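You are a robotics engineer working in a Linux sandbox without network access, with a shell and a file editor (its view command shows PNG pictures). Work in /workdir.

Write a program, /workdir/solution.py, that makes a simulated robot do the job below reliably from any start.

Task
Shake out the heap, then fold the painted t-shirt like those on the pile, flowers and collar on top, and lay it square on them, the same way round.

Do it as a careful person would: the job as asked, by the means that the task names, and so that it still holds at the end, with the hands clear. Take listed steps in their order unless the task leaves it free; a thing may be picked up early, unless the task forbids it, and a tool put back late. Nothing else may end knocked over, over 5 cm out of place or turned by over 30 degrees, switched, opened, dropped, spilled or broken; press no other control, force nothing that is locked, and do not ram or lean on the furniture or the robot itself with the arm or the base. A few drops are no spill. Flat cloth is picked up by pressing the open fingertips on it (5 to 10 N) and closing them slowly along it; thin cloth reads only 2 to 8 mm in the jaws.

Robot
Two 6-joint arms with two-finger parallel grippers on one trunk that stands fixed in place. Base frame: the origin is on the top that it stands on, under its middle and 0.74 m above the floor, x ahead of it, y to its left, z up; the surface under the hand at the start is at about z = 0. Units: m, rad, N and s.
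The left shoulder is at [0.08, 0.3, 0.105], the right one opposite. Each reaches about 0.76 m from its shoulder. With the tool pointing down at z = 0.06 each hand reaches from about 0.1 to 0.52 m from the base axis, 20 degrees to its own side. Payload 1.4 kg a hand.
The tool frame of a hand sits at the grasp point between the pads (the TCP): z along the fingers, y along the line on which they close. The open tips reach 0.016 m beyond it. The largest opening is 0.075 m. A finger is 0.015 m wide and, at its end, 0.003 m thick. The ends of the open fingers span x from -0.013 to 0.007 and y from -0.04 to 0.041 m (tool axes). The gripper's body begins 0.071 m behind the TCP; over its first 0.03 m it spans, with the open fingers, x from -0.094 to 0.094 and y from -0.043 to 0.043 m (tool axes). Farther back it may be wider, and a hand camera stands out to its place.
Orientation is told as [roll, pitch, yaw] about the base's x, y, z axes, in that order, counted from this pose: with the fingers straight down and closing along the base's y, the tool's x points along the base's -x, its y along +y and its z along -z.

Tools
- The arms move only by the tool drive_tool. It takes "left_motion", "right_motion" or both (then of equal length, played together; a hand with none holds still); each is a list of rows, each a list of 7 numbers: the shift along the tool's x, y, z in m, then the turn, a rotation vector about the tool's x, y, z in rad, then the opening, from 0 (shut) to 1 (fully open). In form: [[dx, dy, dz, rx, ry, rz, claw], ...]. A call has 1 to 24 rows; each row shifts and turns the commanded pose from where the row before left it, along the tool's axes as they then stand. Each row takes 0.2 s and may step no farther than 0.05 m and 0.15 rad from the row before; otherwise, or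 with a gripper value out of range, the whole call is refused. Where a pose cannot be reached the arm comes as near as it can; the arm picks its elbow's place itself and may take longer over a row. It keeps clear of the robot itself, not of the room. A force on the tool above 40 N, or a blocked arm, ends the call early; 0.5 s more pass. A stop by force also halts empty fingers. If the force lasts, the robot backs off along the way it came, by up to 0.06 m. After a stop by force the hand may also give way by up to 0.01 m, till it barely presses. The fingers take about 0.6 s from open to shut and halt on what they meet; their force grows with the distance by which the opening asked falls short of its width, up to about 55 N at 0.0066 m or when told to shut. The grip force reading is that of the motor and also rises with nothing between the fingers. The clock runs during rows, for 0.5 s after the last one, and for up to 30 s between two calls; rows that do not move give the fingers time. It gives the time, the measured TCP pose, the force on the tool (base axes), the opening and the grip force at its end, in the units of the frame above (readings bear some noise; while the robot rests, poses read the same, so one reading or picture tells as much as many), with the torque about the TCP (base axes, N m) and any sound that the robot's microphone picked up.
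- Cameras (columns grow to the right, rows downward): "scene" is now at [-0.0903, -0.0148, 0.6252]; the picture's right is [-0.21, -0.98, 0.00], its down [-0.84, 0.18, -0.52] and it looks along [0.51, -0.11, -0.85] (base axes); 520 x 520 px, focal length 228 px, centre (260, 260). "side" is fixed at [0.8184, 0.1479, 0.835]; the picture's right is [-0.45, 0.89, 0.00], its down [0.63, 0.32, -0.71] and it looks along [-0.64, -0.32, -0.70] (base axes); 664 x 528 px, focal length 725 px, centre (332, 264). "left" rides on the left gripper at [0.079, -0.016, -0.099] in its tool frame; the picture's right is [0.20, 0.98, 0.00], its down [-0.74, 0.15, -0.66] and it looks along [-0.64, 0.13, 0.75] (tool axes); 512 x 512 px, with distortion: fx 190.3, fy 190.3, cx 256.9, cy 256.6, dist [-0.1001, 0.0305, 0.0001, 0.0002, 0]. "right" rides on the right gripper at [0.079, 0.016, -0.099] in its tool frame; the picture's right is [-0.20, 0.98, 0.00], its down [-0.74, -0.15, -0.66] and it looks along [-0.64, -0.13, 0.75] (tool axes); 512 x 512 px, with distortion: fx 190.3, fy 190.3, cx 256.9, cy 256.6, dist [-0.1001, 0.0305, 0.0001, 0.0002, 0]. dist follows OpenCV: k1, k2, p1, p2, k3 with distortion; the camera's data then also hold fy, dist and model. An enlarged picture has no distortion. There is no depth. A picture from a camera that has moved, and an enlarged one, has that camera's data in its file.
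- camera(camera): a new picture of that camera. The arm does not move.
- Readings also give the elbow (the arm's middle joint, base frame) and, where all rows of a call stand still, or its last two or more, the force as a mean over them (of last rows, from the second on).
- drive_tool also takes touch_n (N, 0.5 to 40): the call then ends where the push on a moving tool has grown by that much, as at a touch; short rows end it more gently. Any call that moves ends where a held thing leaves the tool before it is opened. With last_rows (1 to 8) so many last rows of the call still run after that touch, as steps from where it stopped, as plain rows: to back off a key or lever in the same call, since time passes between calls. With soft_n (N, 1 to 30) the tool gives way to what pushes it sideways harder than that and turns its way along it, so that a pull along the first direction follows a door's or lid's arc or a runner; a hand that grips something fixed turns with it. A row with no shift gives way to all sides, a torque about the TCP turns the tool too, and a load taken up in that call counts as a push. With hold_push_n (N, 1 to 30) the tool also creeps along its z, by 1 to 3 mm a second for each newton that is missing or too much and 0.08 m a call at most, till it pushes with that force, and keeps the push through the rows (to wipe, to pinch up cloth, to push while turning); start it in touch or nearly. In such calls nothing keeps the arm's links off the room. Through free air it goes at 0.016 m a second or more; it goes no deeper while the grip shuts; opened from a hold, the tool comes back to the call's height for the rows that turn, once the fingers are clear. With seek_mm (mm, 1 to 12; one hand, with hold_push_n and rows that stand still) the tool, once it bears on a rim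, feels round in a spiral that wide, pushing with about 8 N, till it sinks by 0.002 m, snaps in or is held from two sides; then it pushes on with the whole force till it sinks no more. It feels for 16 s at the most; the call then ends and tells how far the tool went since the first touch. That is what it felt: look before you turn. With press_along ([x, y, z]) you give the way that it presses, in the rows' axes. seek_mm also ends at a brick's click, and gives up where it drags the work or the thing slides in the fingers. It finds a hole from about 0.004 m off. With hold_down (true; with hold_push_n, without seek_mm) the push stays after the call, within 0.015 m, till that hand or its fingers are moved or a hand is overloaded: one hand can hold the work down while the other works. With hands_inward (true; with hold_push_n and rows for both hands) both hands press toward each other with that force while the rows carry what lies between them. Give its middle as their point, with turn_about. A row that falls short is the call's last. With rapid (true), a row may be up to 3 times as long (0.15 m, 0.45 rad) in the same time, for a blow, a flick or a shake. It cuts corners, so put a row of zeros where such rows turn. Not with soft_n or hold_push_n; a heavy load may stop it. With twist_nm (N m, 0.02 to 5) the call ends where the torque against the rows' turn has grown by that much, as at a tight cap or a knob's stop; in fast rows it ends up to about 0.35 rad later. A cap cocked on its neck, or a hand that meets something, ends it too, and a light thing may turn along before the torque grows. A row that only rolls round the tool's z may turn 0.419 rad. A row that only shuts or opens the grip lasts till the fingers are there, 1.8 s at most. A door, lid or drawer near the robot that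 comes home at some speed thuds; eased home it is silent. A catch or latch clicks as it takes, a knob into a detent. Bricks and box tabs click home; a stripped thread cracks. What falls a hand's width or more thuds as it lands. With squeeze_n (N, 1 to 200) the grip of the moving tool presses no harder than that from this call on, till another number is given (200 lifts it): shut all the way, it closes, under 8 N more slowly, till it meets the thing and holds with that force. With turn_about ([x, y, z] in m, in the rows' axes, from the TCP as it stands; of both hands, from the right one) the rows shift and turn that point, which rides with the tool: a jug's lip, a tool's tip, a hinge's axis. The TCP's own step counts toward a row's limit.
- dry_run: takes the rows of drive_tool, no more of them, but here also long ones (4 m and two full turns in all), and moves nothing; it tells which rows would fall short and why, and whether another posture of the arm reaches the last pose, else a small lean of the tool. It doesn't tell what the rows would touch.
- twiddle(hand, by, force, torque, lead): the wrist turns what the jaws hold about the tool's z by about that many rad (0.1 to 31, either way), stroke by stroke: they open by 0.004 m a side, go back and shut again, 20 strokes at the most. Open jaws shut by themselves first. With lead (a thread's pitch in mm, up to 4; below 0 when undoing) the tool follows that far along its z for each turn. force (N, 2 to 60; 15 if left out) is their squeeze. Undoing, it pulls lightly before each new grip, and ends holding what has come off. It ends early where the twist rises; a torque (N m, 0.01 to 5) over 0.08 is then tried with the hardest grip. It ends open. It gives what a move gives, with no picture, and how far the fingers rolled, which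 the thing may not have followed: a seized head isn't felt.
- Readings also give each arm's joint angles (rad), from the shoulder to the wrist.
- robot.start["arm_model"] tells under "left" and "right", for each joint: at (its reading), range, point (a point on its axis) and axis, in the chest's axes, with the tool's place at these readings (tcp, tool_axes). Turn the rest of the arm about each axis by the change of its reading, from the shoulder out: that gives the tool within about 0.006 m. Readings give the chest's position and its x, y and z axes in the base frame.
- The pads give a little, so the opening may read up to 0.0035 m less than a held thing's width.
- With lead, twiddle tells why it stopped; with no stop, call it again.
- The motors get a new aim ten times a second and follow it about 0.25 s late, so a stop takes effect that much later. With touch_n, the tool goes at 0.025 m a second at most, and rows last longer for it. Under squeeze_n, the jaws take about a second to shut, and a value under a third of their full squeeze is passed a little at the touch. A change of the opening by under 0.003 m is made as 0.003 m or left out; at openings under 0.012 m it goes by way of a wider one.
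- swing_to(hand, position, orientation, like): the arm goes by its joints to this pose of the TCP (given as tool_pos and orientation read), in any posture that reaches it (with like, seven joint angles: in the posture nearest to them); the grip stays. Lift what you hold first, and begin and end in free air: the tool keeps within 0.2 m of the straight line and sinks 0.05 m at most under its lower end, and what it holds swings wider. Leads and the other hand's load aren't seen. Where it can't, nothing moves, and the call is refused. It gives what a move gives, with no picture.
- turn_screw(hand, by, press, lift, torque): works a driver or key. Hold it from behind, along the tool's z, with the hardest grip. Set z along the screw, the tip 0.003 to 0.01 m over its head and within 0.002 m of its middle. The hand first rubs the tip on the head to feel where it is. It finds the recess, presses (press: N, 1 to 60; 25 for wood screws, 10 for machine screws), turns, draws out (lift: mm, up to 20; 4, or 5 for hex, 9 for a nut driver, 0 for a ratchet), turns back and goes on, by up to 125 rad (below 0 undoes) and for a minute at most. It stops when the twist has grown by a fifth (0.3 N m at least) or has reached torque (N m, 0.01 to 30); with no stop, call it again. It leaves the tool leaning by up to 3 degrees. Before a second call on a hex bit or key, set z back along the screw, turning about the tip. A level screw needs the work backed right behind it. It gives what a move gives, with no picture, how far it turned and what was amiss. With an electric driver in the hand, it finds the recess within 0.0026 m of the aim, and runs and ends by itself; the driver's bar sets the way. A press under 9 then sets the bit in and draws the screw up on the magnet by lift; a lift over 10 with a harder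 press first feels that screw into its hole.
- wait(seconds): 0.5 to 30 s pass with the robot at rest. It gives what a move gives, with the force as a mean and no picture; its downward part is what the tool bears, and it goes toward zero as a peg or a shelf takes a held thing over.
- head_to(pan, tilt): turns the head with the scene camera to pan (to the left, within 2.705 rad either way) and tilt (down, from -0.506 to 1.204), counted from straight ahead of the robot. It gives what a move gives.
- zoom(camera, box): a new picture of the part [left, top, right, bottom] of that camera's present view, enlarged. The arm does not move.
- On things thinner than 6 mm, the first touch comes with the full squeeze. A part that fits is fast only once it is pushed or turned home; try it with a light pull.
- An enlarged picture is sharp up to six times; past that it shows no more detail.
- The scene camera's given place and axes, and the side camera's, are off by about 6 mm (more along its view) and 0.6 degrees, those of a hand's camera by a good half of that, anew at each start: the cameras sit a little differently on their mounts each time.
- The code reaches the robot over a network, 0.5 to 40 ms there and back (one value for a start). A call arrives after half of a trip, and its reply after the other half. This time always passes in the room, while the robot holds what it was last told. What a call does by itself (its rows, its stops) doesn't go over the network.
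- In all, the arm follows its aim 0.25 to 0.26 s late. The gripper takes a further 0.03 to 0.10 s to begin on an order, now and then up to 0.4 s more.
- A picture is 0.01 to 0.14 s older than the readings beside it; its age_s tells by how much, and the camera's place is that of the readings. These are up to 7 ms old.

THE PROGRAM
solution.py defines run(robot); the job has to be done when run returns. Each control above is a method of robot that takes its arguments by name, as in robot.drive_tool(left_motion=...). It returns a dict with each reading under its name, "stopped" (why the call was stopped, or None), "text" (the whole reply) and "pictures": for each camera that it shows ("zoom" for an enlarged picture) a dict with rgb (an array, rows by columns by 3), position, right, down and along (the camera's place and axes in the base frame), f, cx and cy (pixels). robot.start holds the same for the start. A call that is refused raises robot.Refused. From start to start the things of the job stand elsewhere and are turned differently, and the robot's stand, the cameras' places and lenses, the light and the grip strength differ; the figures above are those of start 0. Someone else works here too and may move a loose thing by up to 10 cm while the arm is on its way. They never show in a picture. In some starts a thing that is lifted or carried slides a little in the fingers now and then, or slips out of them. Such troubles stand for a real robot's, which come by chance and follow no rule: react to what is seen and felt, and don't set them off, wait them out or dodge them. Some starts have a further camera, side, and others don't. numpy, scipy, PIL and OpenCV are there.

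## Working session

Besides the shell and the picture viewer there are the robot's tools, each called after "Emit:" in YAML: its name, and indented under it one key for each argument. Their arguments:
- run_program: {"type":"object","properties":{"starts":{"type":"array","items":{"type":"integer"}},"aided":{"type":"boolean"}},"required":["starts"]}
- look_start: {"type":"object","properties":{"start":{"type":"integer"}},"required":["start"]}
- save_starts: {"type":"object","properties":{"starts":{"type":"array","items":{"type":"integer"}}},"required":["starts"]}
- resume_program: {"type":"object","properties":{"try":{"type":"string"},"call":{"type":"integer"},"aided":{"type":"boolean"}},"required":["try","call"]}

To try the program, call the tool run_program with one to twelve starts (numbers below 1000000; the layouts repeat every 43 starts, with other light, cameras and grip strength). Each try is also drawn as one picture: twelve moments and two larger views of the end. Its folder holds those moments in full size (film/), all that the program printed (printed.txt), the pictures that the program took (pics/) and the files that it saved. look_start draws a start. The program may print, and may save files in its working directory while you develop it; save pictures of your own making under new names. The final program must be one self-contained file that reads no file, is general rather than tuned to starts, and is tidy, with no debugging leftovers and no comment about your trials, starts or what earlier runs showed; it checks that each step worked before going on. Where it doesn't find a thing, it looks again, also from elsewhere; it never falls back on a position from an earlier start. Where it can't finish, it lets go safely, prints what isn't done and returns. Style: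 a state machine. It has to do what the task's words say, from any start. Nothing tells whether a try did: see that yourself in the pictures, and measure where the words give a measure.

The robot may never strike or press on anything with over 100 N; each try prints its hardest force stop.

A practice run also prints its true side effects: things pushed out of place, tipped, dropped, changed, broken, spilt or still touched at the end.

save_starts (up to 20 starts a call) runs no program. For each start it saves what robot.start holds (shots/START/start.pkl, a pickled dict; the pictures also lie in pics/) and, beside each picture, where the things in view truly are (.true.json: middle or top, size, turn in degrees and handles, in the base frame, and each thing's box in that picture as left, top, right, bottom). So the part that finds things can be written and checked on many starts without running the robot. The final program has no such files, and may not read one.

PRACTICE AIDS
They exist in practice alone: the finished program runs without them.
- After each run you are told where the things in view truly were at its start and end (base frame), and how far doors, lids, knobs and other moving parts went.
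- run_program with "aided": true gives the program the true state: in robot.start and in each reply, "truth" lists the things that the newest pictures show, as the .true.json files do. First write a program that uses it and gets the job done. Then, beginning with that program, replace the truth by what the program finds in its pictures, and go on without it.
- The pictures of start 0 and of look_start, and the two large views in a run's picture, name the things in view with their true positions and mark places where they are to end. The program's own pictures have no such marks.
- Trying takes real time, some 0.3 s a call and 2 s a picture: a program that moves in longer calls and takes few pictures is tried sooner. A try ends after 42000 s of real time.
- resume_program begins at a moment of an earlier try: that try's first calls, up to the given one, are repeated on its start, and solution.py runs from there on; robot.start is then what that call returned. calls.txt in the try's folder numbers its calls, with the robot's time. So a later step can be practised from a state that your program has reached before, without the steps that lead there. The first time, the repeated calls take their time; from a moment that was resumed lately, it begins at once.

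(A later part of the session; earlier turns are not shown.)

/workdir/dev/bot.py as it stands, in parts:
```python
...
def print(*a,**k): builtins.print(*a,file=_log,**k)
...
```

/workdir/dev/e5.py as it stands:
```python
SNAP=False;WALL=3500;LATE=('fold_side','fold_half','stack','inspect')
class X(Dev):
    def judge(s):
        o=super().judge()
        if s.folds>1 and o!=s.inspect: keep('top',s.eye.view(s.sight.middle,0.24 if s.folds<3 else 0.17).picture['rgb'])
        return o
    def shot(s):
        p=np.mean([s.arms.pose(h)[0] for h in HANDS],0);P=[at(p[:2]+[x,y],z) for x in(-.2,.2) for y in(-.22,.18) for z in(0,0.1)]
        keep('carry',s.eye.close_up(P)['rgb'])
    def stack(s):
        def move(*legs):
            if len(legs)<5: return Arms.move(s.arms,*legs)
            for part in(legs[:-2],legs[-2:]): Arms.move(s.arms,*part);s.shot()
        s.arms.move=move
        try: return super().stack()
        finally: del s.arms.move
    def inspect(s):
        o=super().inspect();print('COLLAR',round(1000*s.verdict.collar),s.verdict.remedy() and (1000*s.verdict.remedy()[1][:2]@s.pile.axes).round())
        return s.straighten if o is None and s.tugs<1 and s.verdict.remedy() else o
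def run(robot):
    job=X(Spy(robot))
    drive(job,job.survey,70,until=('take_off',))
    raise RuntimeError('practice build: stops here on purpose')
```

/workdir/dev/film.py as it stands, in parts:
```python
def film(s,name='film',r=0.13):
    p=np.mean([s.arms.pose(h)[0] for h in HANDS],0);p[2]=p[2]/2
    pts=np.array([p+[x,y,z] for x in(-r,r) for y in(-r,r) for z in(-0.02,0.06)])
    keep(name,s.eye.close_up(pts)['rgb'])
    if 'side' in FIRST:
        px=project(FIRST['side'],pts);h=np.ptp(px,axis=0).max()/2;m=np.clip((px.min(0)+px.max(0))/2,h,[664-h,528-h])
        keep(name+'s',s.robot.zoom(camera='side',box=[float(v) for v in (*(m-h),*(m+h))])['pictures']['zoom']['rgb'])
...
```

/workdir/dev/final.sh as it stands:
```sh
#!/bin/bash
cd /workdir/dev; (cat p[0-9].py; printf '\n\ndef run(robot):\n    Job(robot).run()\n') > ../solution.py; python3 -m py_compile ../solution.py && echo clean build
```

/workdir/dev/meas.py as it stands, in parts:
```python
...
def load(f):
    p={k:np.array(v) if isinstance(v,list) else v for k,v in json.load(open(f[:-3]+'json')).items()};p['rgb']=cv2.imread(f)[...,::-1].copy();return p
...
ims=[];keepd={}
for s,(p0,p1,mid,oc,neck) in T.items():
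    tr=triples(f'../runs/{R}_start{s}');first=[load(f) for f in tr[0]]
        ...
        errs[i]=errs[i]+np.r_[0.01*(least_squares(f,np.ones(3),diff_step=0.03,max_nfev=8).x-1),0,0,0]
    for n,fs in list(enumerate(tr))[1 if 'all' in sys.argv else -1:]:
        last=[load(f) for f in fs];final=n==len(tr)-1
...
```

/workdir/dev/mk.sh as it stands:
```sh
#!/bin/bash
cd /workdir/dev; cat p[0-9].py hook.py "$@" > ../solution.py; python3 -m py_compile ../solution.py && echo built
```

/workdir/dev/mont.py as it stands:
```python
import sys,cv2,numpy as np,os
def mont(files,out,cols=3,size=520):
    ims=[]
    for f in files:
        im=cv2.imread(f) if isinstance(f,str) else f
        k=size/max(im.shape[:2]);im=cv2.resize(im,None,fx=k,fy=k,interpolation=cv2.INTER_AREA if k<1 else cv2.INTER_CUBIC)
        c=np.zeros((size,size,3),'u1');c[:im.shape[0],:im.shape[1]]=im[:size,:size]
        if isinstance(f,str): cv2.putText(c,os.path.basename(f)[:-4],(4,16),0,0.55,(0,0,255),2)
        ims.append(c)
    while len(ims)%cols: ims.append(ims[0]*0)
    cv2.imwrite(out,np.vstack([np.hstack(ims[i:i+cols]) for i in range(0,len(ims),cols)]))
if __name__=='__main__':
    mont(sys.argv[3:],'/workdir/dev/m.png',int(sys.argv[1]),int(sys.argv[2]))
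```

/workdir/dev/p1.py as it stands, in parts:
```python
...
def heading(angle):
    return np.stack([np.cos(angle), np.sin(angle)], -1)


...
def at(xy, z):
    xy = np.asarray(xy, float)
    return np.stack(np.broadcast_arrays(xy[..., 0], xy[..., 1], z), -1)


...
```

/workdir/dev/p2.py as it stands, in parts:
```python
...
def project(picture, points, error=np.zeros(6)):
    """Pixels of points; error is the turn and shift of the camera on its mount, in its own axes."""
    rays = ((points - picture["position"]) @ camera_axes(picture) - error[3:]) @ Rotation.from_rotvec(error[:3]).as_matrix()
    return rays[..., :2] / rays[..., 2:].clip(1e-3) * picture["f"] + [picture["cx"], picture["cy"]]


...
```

View /workdir/dev/m104.png

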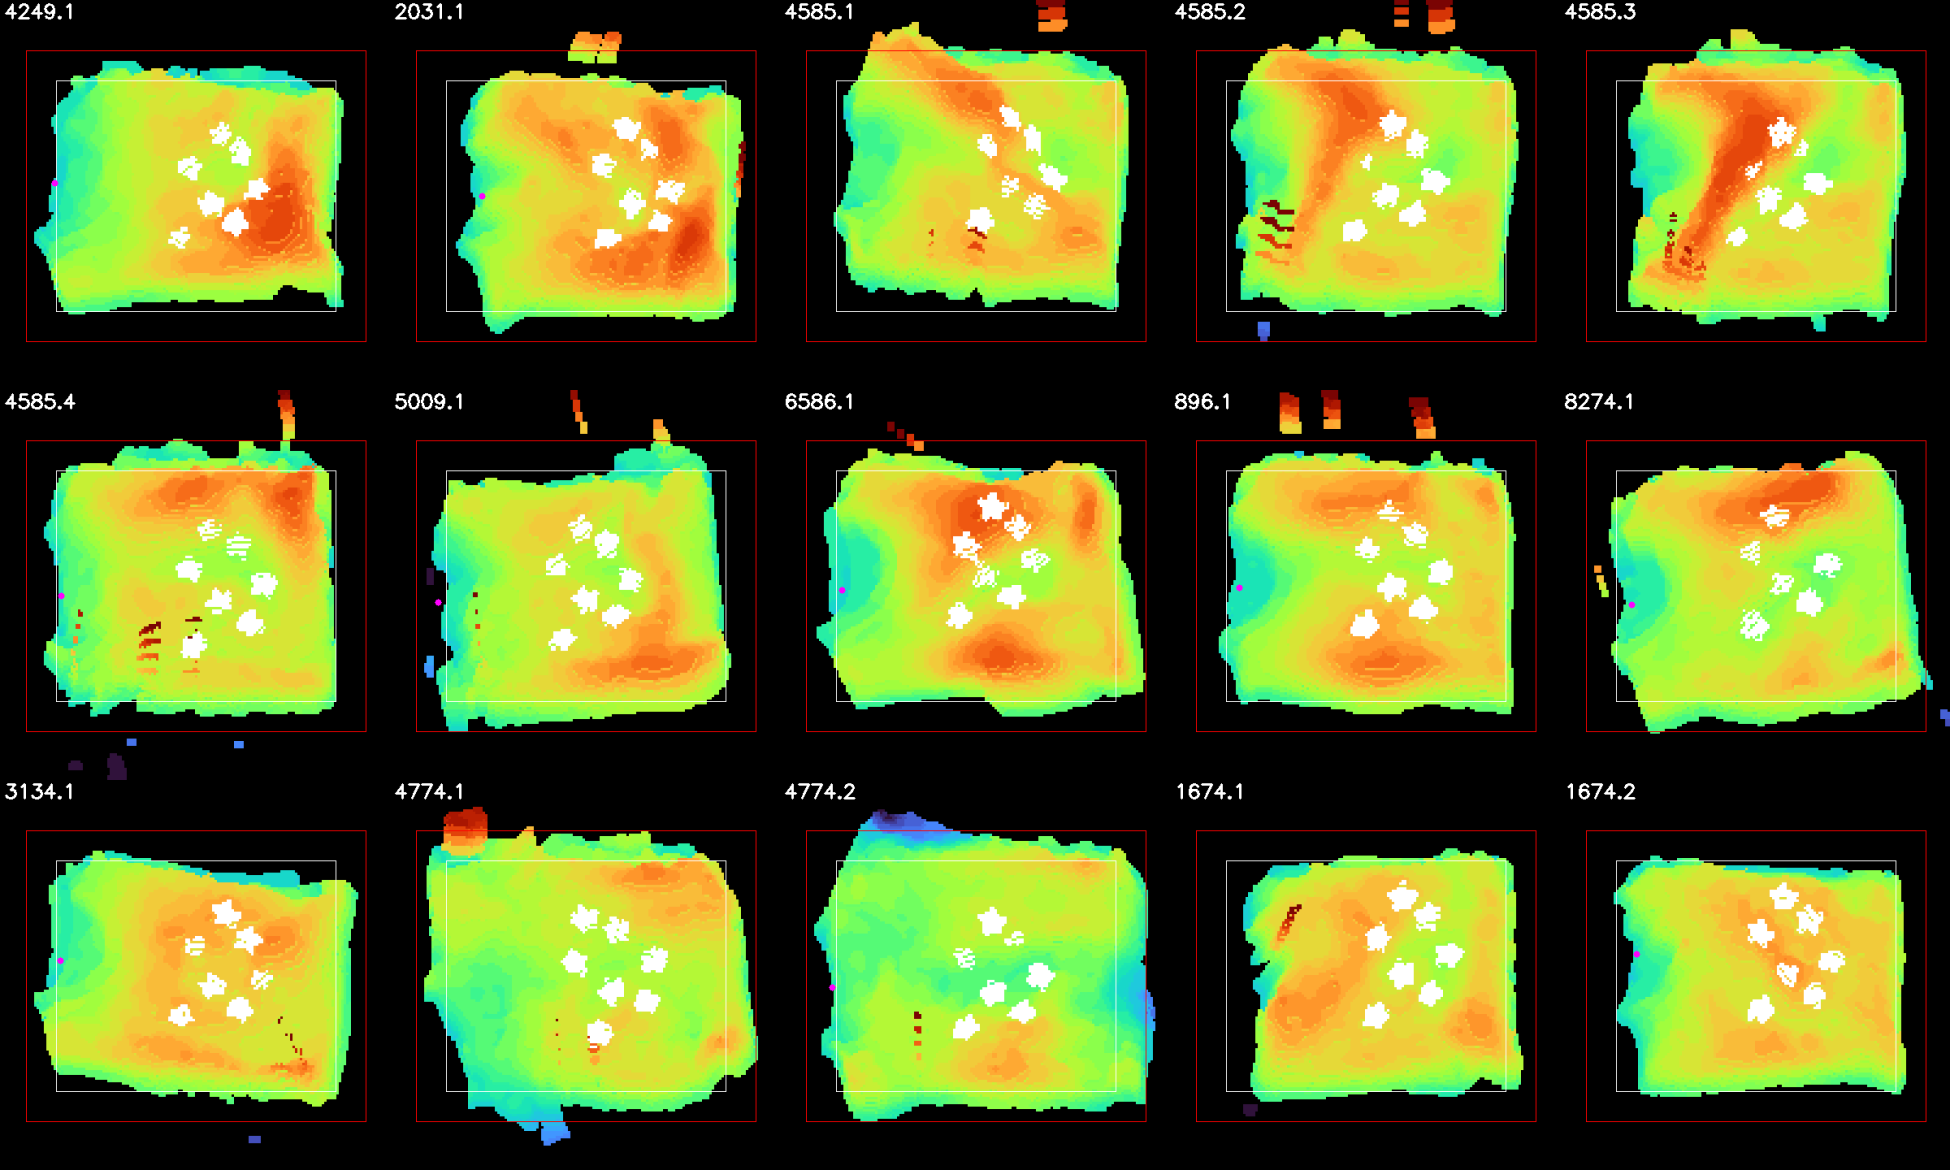

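View /workdir/dev/ends104.png

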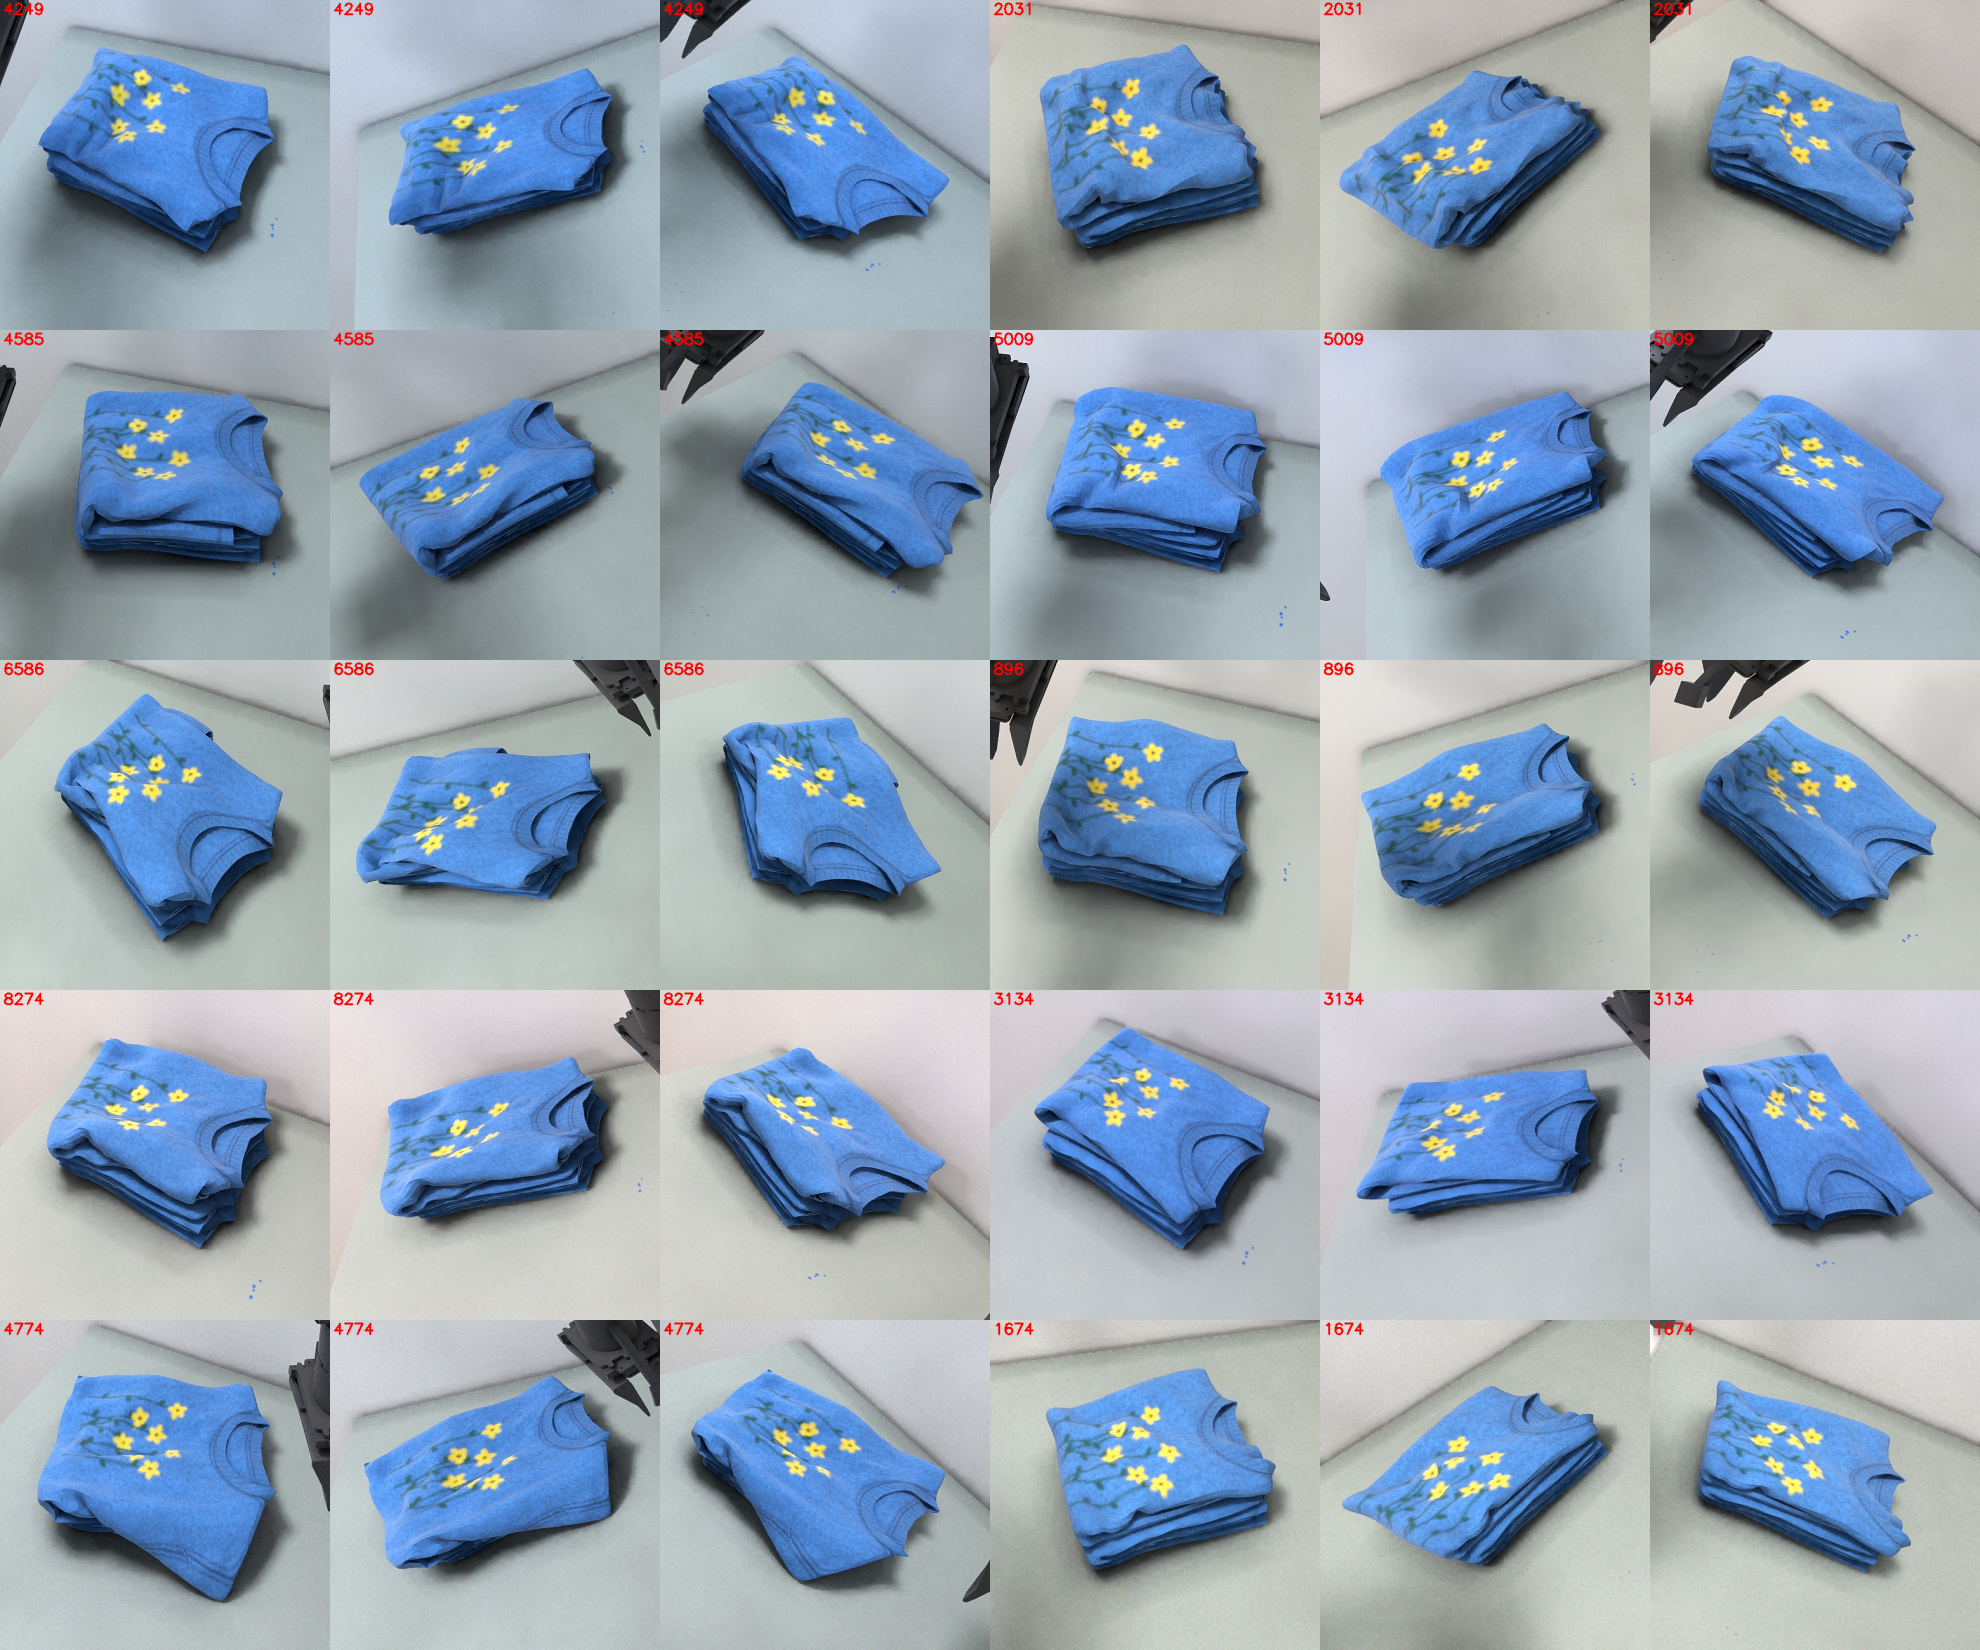

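```bash
cd /workdir/dev; python3 - <<'E'
import glob,cv2,numpy as np
from mont import mont
ims=[]
for s in (5009,6586,2031):
    for f in sorted(glob.glob(f'../runs/104_start{s}/pics/*_zoom.png'),key=lambda f:int(f.split('/')[-1].split('_')[0]))[-3:]:
        im=cv2.imread(f);im=np.ascontiguousarray((255*(im/255.)**0.7).astype('u1'));cv2.putText(im,str(s),(5,22),0,0.8,(0,0,255),2);ims.append(im)
mont(ims,'b104.png',3,600)
E
grep -n "class Verdict" -A95 p2.py; grep -n "def inspect" -A75 p5.py
```

```text
358:class Verdict:
359-    """The cloth on the pile as the gauge has measured it: what keeps it from being neat, and where it can be taken."""
360-    GRID = Grid((-0.25, 0.25), (-0.25, 0.25), 0.0025)
361-    SIDES = heading(np.arange(4) * np.pi / 2)
362-
363-    def __init__(self, pile, points, yellow):
364-        grid = self.GRID
365-        cells = tuple(np.round(grid.cell(points)).astype(int).clip(0, grid.shape[0] - 1).T)
366-        mask = np.zeros(grid.shape, bool)
367-        mask[cells] = True
368-        parts = blobs(morph(morph(mask, cv2.MORPH_CLOSE, 2), cv2.MORPH_OPEN, 3), 1200)
369-        if not parts:
370-            raise Setback("the shirt is not on the pile")
371-        self.pile, self.rim, own = pile, grid.outline(parts[0]), parts[0][cells]
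372-        self.points, flowers = points[own], points[own & yellow, :2]
373-        reaches = self.rim @ self.SIDES.T
374-        outer = (reaches - np.percentile(reaches, 90, axis=0)).argmax(1)
375-        edges = np.array([np.median(reaches[outer == k, k]) for k in range(4)])
376-        self.offsets = edges - np.tile(pile.size, 2) / 2
377-        self.bulges = reaches.max(0) - edges
378-        self.fill = grid.area(parts[0]) / np.prod(edges[:2] + edges[2:])
379-        self.top = np.percentile(self.points[:, 2], 98)
380-        self.flowers, self.collar, self.shoulders = np.inf, 0.0, self.rim[self.rim[:, 1] > edges[1] - 0.045]
381-        if len(flowers) > 300:
382-            shift = flowers.mean(0) - pile.flowers.mean(0)
383-            self.flowers = np.abs(shift).max()
384-            self.collar = 1.35 * (shift[0] - 0.009) - 0.022 * (self.slant(flowers) - self.slant(pile.flowers))
385-        sizes, extents = (each[:2] + each[2:] for each in (self.offsets, self.offsets + self.bulges))
386-        self.measures = {"its edges are not on those of the pile": np.abs(self.offsets).max() / 0.02,
387-                         "it is not of the pile's size": max(np.abs(sizes).max() / 0.022, extents.max() / 0.04),
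388-                         "a part of it sticks out": (self.bulges / [0.017, 0.022, 0.017, 0.017]).max(),
389-                         "it is not square": (1 - self.fill) / 0.1,
390-                         "it is not smooth": (self.top - pile.HEIGHT) / 0.047,
391-                         "its collar is not in the middle": abs(self.collar) / 0.022,
392-                         "its flowers do not show as on the pile": self.flowers / 0.065}
393-
394-    @staticmethod
395-    def slant(points):
396-        """The direction in which points are spread the widest."""
397-        (xx, xy), (_, yy) = np.cov(points.T)
398-        return np.arctan2(2 * xy, xx - yy) / 2
399-
400-    def flaws(self, leeway):
401-        return [flaw for flaw, measure in self.measures.items() if not measure <= leeway]
402-
403-    def remedy(self):
404-        """Points to pinch a shoulder at, the best first, and the shift, slack included, that centres the collar; None if that is no help."""
405-        pile, side = self.pile, -np.sign(self.collar)
406-        (x, y), (width, length) = (self.shoulders * [side, 1]).T, pile.size / 2
407-        pull, top = min(0.8 * abs(self.collar), width + 0.012 - x.max()), y[x > x.max() - 0.04].max()
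408-        if not 0.009 < pull < 0.05 or self.flowers > 0.065:
409-            return None
410-        points = np.array([(side * (x.max() - inset), min(top - 0.04, length - 0.032) - back) for inset, back in ((0.028, 0), (0.03, 0.025), (0.055, 0.02))])
411-        shift = [side * (pull + 0.007), np.clip(length + 0.005 - top, -0.012, 0) - 0.3 * pull]
412-        return at(pile.middle + points @ pile.axes.T, pile.HEIGHT + 0.004), at(pile.axes @ shift, 0)
413-
414-    def holds(self):
415-        """Points on the cloth near its corners, with the way inward at each."""
416-        middle, pile = self.points[:, :2].mean(0), self.pile
417-        for way in heading(np.pi / 4 + np.arange(8) * np.pi / 4):
418-            tip = self.rim[(self.rim @ way).argmax()]
419-            inward = unit(middle - tip)
420-            point = tip + 0.035 * inward
421-            xy = pile.middle + pile.axes @ point
422-            if not -0.015 < pile.distance(xy) < 0.025:
423-                yield at(xy, (pile.HEIGHT + 0.004) * (pile.distance(xy) < 0)), pile.axes @ inward
424-
425-
426-class Lie:
427-    """How the shirt lies: its flat pattern, placed on the table and folded over along one line at most.
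428-
429-    The pattern's x runs across the shirt and its y from the hem up to the collar.
430-    """
431-    SPOTS = {"nape": (0.0, -0.015), "neck": (0.054, 0.0), "shoulder": (0.145, -0.032), "cuff": (0.25, -0.1),
432-             "undercuff": (0.2, -0.185), "armpit": (0.16, -0.165), "hem": (0.16, -0.43)}
433-    INWARD = {"shoulder": (-0.44, -0.9), "cuff": (-0.96, -0.27), "hem": (-0.71, 0.71)}
434-    OUTLINE = np.array([*SPOTS.values(), *[(-x, y) for x, y in SPOTS.values()][:0:-1]])
435-    GRID = Grid((-0.5, 0.5), (-0.7, 0.3), 0.004)
436-    DEPTH = GRID.depth(GRID.fill(OUTLINE)) - 0.002
437-    RIM = GRID.outline(DEPTH > 0)[::6]
438-
439-    def __init__(self, sight):
440-        grid, rim, corners = sight.grid, sight.rim, sight.corners
441-        self.rim = sight.edge[np.linspace(0, len(sight.edge) - 1, 90).astype(int)]
442-        self.grid, self.depth = grid, grid.depth(sight.mask | sight.hidden)
443-        polygon = cv2.approxPolyDP(hull(rim), 0.008, True)[:, 0]
444-        edges = np.roll(polygon, -1, 0) - polygon
445-        lines = [(bearing(-across(e)), (rim @ unit(-across(e))).max() - 0.004) for e in edges[np.argsort(-norm(edges))[:4]]]
446-        guesses = []
447-        for point, inward, _ in corners[:6]:
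448-            for i in (3, 4, 6, -3, -4, -6):
449-                before, tip, after = self.OUTLINE[[i - 1, i, i + 1]]
450-                angle = bearing(inward) - bearing(unit(before - tip) + unit(after - tip))
451-                guesses += [(*(point - spun(tip, angle)), angle, *line) for line in [(0.0, 2.0), *lines]]
452-        fits = np.array(guesses or [(*rim[0], 0.0, 0.0, 2.0)])
453-        for count in (len(fits), len(fits), 60, 60, 20, 20, 20, 8, 8, 8, 8, 8):
396:    def inspect(self):
397-        """Measure the shirt on the pile, at first with a margin for the gauge's error; unless it lies neatly, begin again while there is time."""
398-        self.arms.park()
399-        self.verdict = Verdict(self.pile, *self.gauge.measure())
400-        flaws = self.verdict.flaws(np.interp(self.spent, [0.2, 0.7], [1.03, 1.25]))
401-        self.undone = flaws and "the shirt is on the pile, but " + ", ".join(flaws)
402-        if flaws and self.tugs < 2 and self.verdict.remedy():
403-            return self.straighten
404-        return self.take_off if flaws and self.spent < 0.7 else None
405-
406-    def straighten(self):
407-        """Draw the collar's end of the shirt that lies askew on the pile sideways into place."""
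408-        self.tugs += 1
409-        points, shift = self.verdict.remedy()
410-        choices = (self.grips(*({hand: (point, self.pile.axes[:, 1])} for hand in HANDS), slack=0.9)[0] for point in points)
411-        grips = next((grips for grips, cost in choices if cost < 7), None)
412-        if not grips:
413-            raise Setback("the shoulder is out of reach")
414-        self.pinch(grips)
415-        self.arms.move_true(*through([{hand: (grip.point + share * shift + rise * UP, None, None) for hand, grip in grips.items()}
416-                                      for share, rise in ((0.8, 0.027), (1, 0.02))], 0.02))
417-        self.release(*grips)
418-        return self.inspect
```

View /workdir/dev/b104.png

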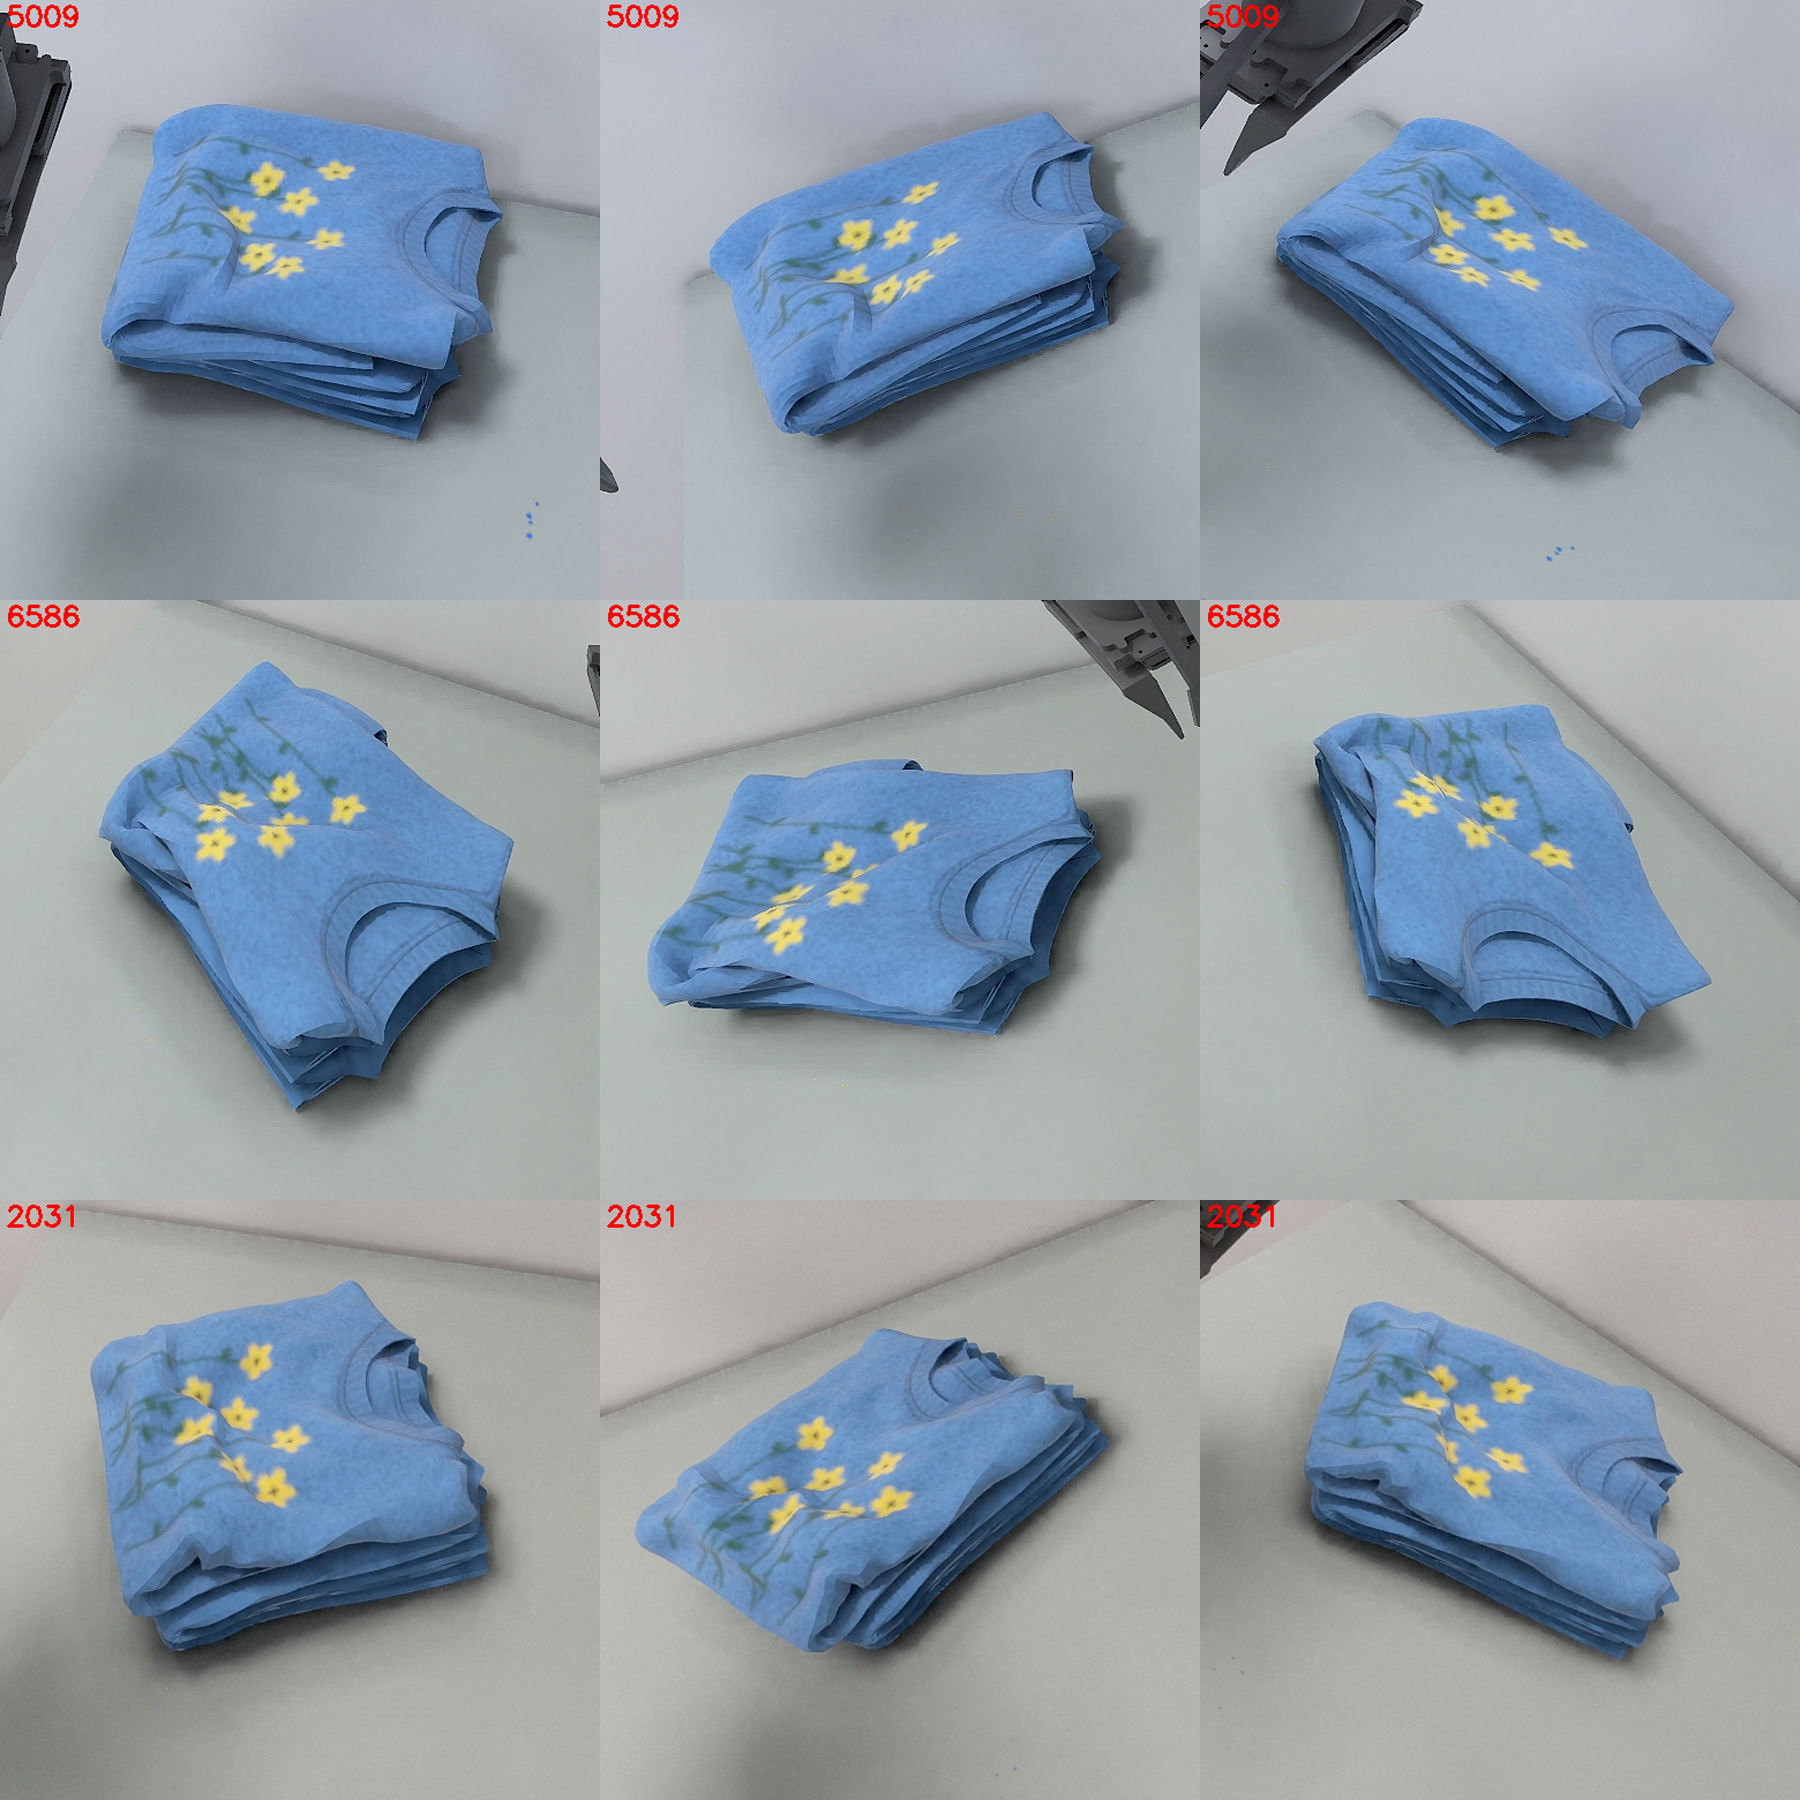

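```bash
cd /workdir/dev; grep -n "class Gauge" -A75 p2.py | sed -n 1,80p; grep -n "^def project" -A14 p*.py; ls ../runs/104_start5009/pics | tail -16; python3 -c "
import cv2;print(cv2.imread('../runs/104_start5009/film.png').shape)"
```

```text
290:class Gauge:
291-    """Measures cloth on the pile by matching pictures from three places of the head; the bare pile sets their errors."""
292-    GRID = Grid((-0.18, 0.18), (-0.18, 0.18), 0.00125)
293-
294-    def __init__(self, eye, pile):
295-        self.eye, self.pile = eye, pile
296-        self.pan = bearing(pile.middle - [-0.16, 0.0])
297-        usual = eye.view(pile.middle, 0.2).picture
298-        pictures, cells, _ = self.pictures()
299-        top = (np.abs(self.GRID.xy) < [0.075, 0.095]).all(-1)
300-        self.errors = []
301-        for picture in pictures:
302-            def misfit(turns, blur):
303-                error = eye.error + np.r_[0.01 * (turns - 1), 0, 0, 0]
304-                return self.texture(self.light(picture, cells, error) - self.light(usual, cells, eye.error), blur)[top]
305-
306-            turns = np.ones(3)
307-            for blur in (8, 4, 2):
308-                turns = least_squares(misfit, turns, diff_step=0.03, max_nfev=8, args=(blur,)).x
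309-            self.errors.append(eye.error + np.r_[0.01 * (turns - 1), 0, 0, 0])
310-
311-    def pictures(self):
312-        """The three pictures, the grid's cells on top of the pile, and where the first picture is taken from."""
313-        pile, pictures, places = self.pile, [], []
314-        for pan, tilt in ((0.0, 0.25), (-0.8, 0.9), (0.8, 0.9)):
315-            self.eye.face(self.pan + pan, tilt)
316-            pictures.append(self.eye.close_up(at(pile.middle + 0.19 * heading(np.arange(8) * np.pi / 4), pile.HEIGHT)))
317-            places.append(self.eye.place)
318-        self.eye.face()
319-        return pictures, at(pile.middle + self.GRID.xy @ pile.axes.T, pile.HEIGHT), places[0]
320-
321-    @staticmethod
322-    def colours(picture, points, error):
323-        return cv2.remap(picture["rgb"], project(picture, points, error).astype(np.float32), None, cv2.INTER_LINEAR, borderMode=cv2.BORDER_REPLICATE)
324-
325-    def light(self, *view):
326-        return np.log(self.colours(*view).sum(2, dtype=np.float32) + 24)
327-
328-    @staticmethod
329-    def texture(light, blur):
330-        return cv2.GaussianBlur(light, (0, 0), blur) - cv2.GaussianBlur(light, (0, 0), 4 * blur)
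331-
332-    def measure(self):
333-        """Points of the cloth on the pile or sticking out from it, in the pile's frame, and which of them are yellow.
334-
335-        The far flank cannot be seen, and is taken to fill half of the space hidden behind the top.
336-        """
337-        pictures, cells, place = self.pictures()
338-
339-        def raised(z):
340-            return place + (cells - place) * (place[2] - z) / (place[2] - self.pile.HEIGHT)
341-
342-        heights, matches = np.arange(0, 0.125, 0.0025), []
343-        for z in heights:
344-            textures = [self.texture(self.light(picture, raised(z), error), 0.8) for picture, error in zip(pictures, self.errors)]
345-            a, b, c = (each / np.sqrt(cv2.GaussianBlur(each ** 2, (0, 0), 2) + 1e-5) for each in textures)
346-            matches.append(cv2.GaussianBlur(a * b + b * c + c * a, (0, 0), 3))
347-        points = raised(ndimage.median_filter(heights[np.argmax(matches, 0)], 5)[..., None])
348-        blue, green = hues(self.colours(pictures[0], cells, self.errors[0]), 0.7)
349-        blue -= self.eye.table_blue
350-        cloth = ndimage.binary_fill_holes(morph(blue > 0.47, cv2.MORPH_OPEN, 1))
351-        cloth &= (points[..., 2] > self.pile.HEIGHT + 0.005) | (self.pile.distance(points) > 0.012)
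352-        cloth &= (np.max(matches, 0) > 1.0) | (self.pile.distance(points) < 0)
353-        sunk = [raised(points[..., 2:] - share * (points[..., 2:] - self.pile.HEIGHT).clip(0))[cloth] for share in (0, 0.15, 0.3, 0.45)]
354-        points, yellow = np.vstack(sunk), ((blue < -0.25) & (green > 0.08))[cloth]
355-        return at((points[:, :2] - self.pile.middle) @ self.pile.axes, points[:, 2]), np.pad(yellow, (0, 3 * len(yellow)))
356-
357-
358-class Verdict:
359-    """The cloth on the pile as the gauge has measured it: what keeps it from being neat, and where it can be taken."""
360-    GRID = Grid((-0.25, 0.25), (-0.25, 0.25), 0.0025)
361-    SIDES = heading(np.arange(4) * np.pi / 2)
362-
363-    def __init__(self, pile, points, yellow):
364-        grid = self.GRID
365-        cells = tuple(np.round(grid.cell(points)).astype(int).clip(0, grid.shape[0] - 1).T)
p2.py:46:def project(picture, points, error=np.zeros(6)):
p2.py-47-    """Pixels of points; error is the turn and shift of the camera on its mount, in its own axes."""
p2.py-48-    rays = ((points - picture["position"]) @ camera_axes(picture) - error[3:]) @ Rotation.from_rotvec(error[:3]).as_matrix()
p2.py-49-    return rays[..., :2] / rays[..., 2:].clip(1e-3) * picture["f"] + [picture["cx"], picture["cy"]]
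p2.py-50-
p2.py-51-
p2.py-52-def top_view(picture, grid, z=0.0, error=np.zeros(6)):
p2.py-53-    """The picture laid on a level plane, and where on that plane it shows anything."""
p2.py-54-    pixels = project(picture, np.dstack([grid.xy, np.full(grid.shape, z)]), error).astype(np.float32)
p2.py-55-    height, width = picture["rgb"].shape[:2]
p2.py-56-    seen = ((pixels > 0) & (pixels < [width - 1, height - 1])).all(-1)
p2.py-57-    return cv2.remap(picture["rgb"], pixels, None, cv2.INTER_LINEAR, borderMode=cv2.BORDER_REPLICATE), seen
p2.py-58-
p2.py-59-
p2.py-60-def hues(rgb, blur=1.0):
188_zoom.json
188_zoom.png
200_scene.json
200_scene.png
201_zoom.json
201_zoom.png
203_scene.json
203_scene.png
204_zoom.json
204_zoom.png
206_scene.json
206_scene.png
207_zoom.json
207_zoom.png
209_scene.json
209_scene.png
(1000, 1280, 3)
```

View /workdir/runs/104_start5009/film.png

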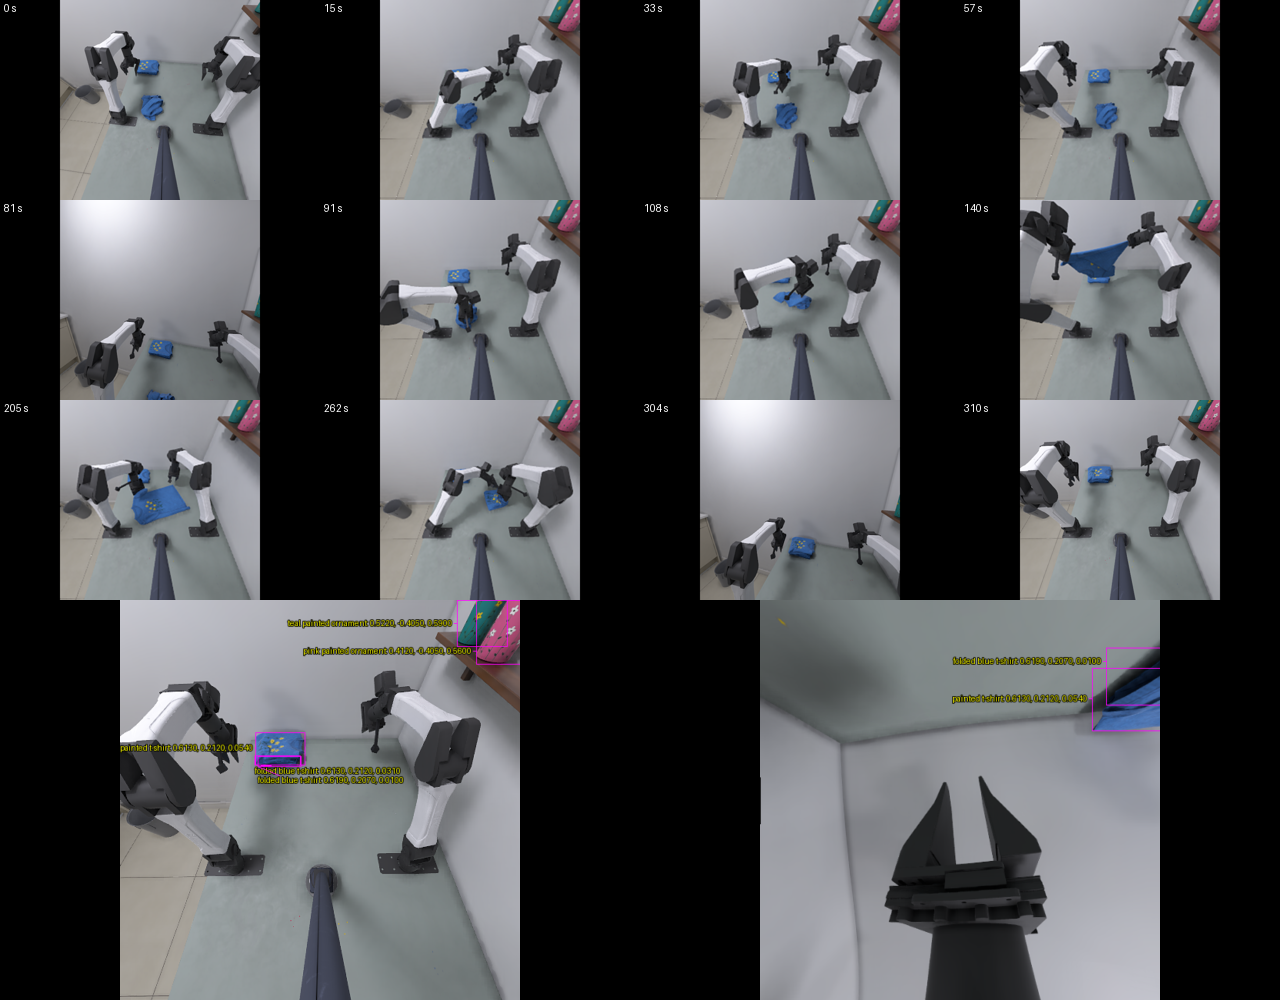

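```bash
cd /workdir/dev; ./mk.sh e3.py e5.py; python3 - <<'E'
src=open('meas.py').read()
head=src[:src.index("    for n,fs in list(enumerate(tr))")].replace("for s,(p0,p1,mid,oc,neck) in T.items():","for s,(p0,p1,mid,oc,neck) in [(k,T[k]) for k in PIX]:")
pix='''PIX={5009:{'fold corner, lower layer':[(113,357),(192,432),(77,247)],'hem end, lower layer':[(373,368),(441,302),(303,381)],'near shoulder':[(447,370),(497,268),(367,418)],'far shoulder':[(481,152),(448,113),(533,305)]},
6586:{'far strip tip':[(386,139),(321,167),(432,228)],'far shoulder':[(513,241),(471,171),(512,382)],'far fold corner':[(266,62),(143,177),(345,108)],'near fold corner':[(99,236),(62,404),(114,143)],'near shoulder':[(272,447),(352,410),(185,352)]},
2031:{'far shoulder':[(352,81),(282,128),(451,193)],'far collar tip':[(415,138),(366,139),(481,271)],'near shoulder':[(476,318),(476,197),(424,420)]}}
'''
tail='''    last=[load(f) for f in tr[-1]];ax=np.array([heading(np.radians(p1[2])),heading(np.radians(p1[2]+90))]).T
    for name,px in PIX[s].items():
        r=least_squares(lambda X:np.concatenate([project(p,X,e)-np.array(q)*p['rgb'].shape[0]/600 for p,e,q in zip(last,errs,px)]),[*p1[:2],0.05])
        print(s,name,((r.x[:2]-p1[:2])@ax*1000).round(),'z',round(r.x[2]*1000),'px',np.abs(r.fun).max().round(1))
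    sq=np.array([[1,1],[1,-1],[-1,-1],[-1,1]])
    for p,e in zip(last,errs):
        im=cv2.resize((255*(p['rgb'][...,::-1]/255.)**0.7).astype('u1'),None,fx=1.5,fy=1.5)
        for m,c in((0,(255,255,255)),(0.015,(0,255,255)),(0.025,(0,0,255))):
            cv2.polylines(im,[np.round(1.5*project(p,at(np.array(p1[:2])+(sq*(np.array([.0945,.1145])+m))@ax.T,0.047),e)).astype('i4')],True,c,1,16)
        ims.append(im)
mont(ims[:6],'t104.png',3,640)
'''
open('tri104.py','w').write(pix+head+tail)
E
python3 tri104.py 104; ./final.sh; echo "pile half sizes 94.5 114.5"
```

```text
built
5009 fold corner, lower layer [110. -89.] z 51 px 3.5
5009 hem end, lower layer [89. 64.] z 55 px 1.4
5009 near shoulder [ 78. 104.] z 52 px 2.9
5009 far shoulder [-101.  114.] z 57 px 0.6
6586 far strip tip [-96. -15.] z 63 px 4.4
6586 far shoulder [-89. 103.] z 66 px 0.8
6586 far fold corner [ -63. -110.] z 89 px 1.2
6586 near fold corner [100. -92.] z 63 px 0.7
6586 near shoulder [94. 76.] z 42 px 4.0
2031 far shoulder [-91.  75.] z 68 px 2.4
2031 far collar tip [-43. 102.] z 53 px 1.8
2031 near shoulder [ 48. 103.] z 3 px 17.2
clean build
pile half sizes 94.5 114.5
```

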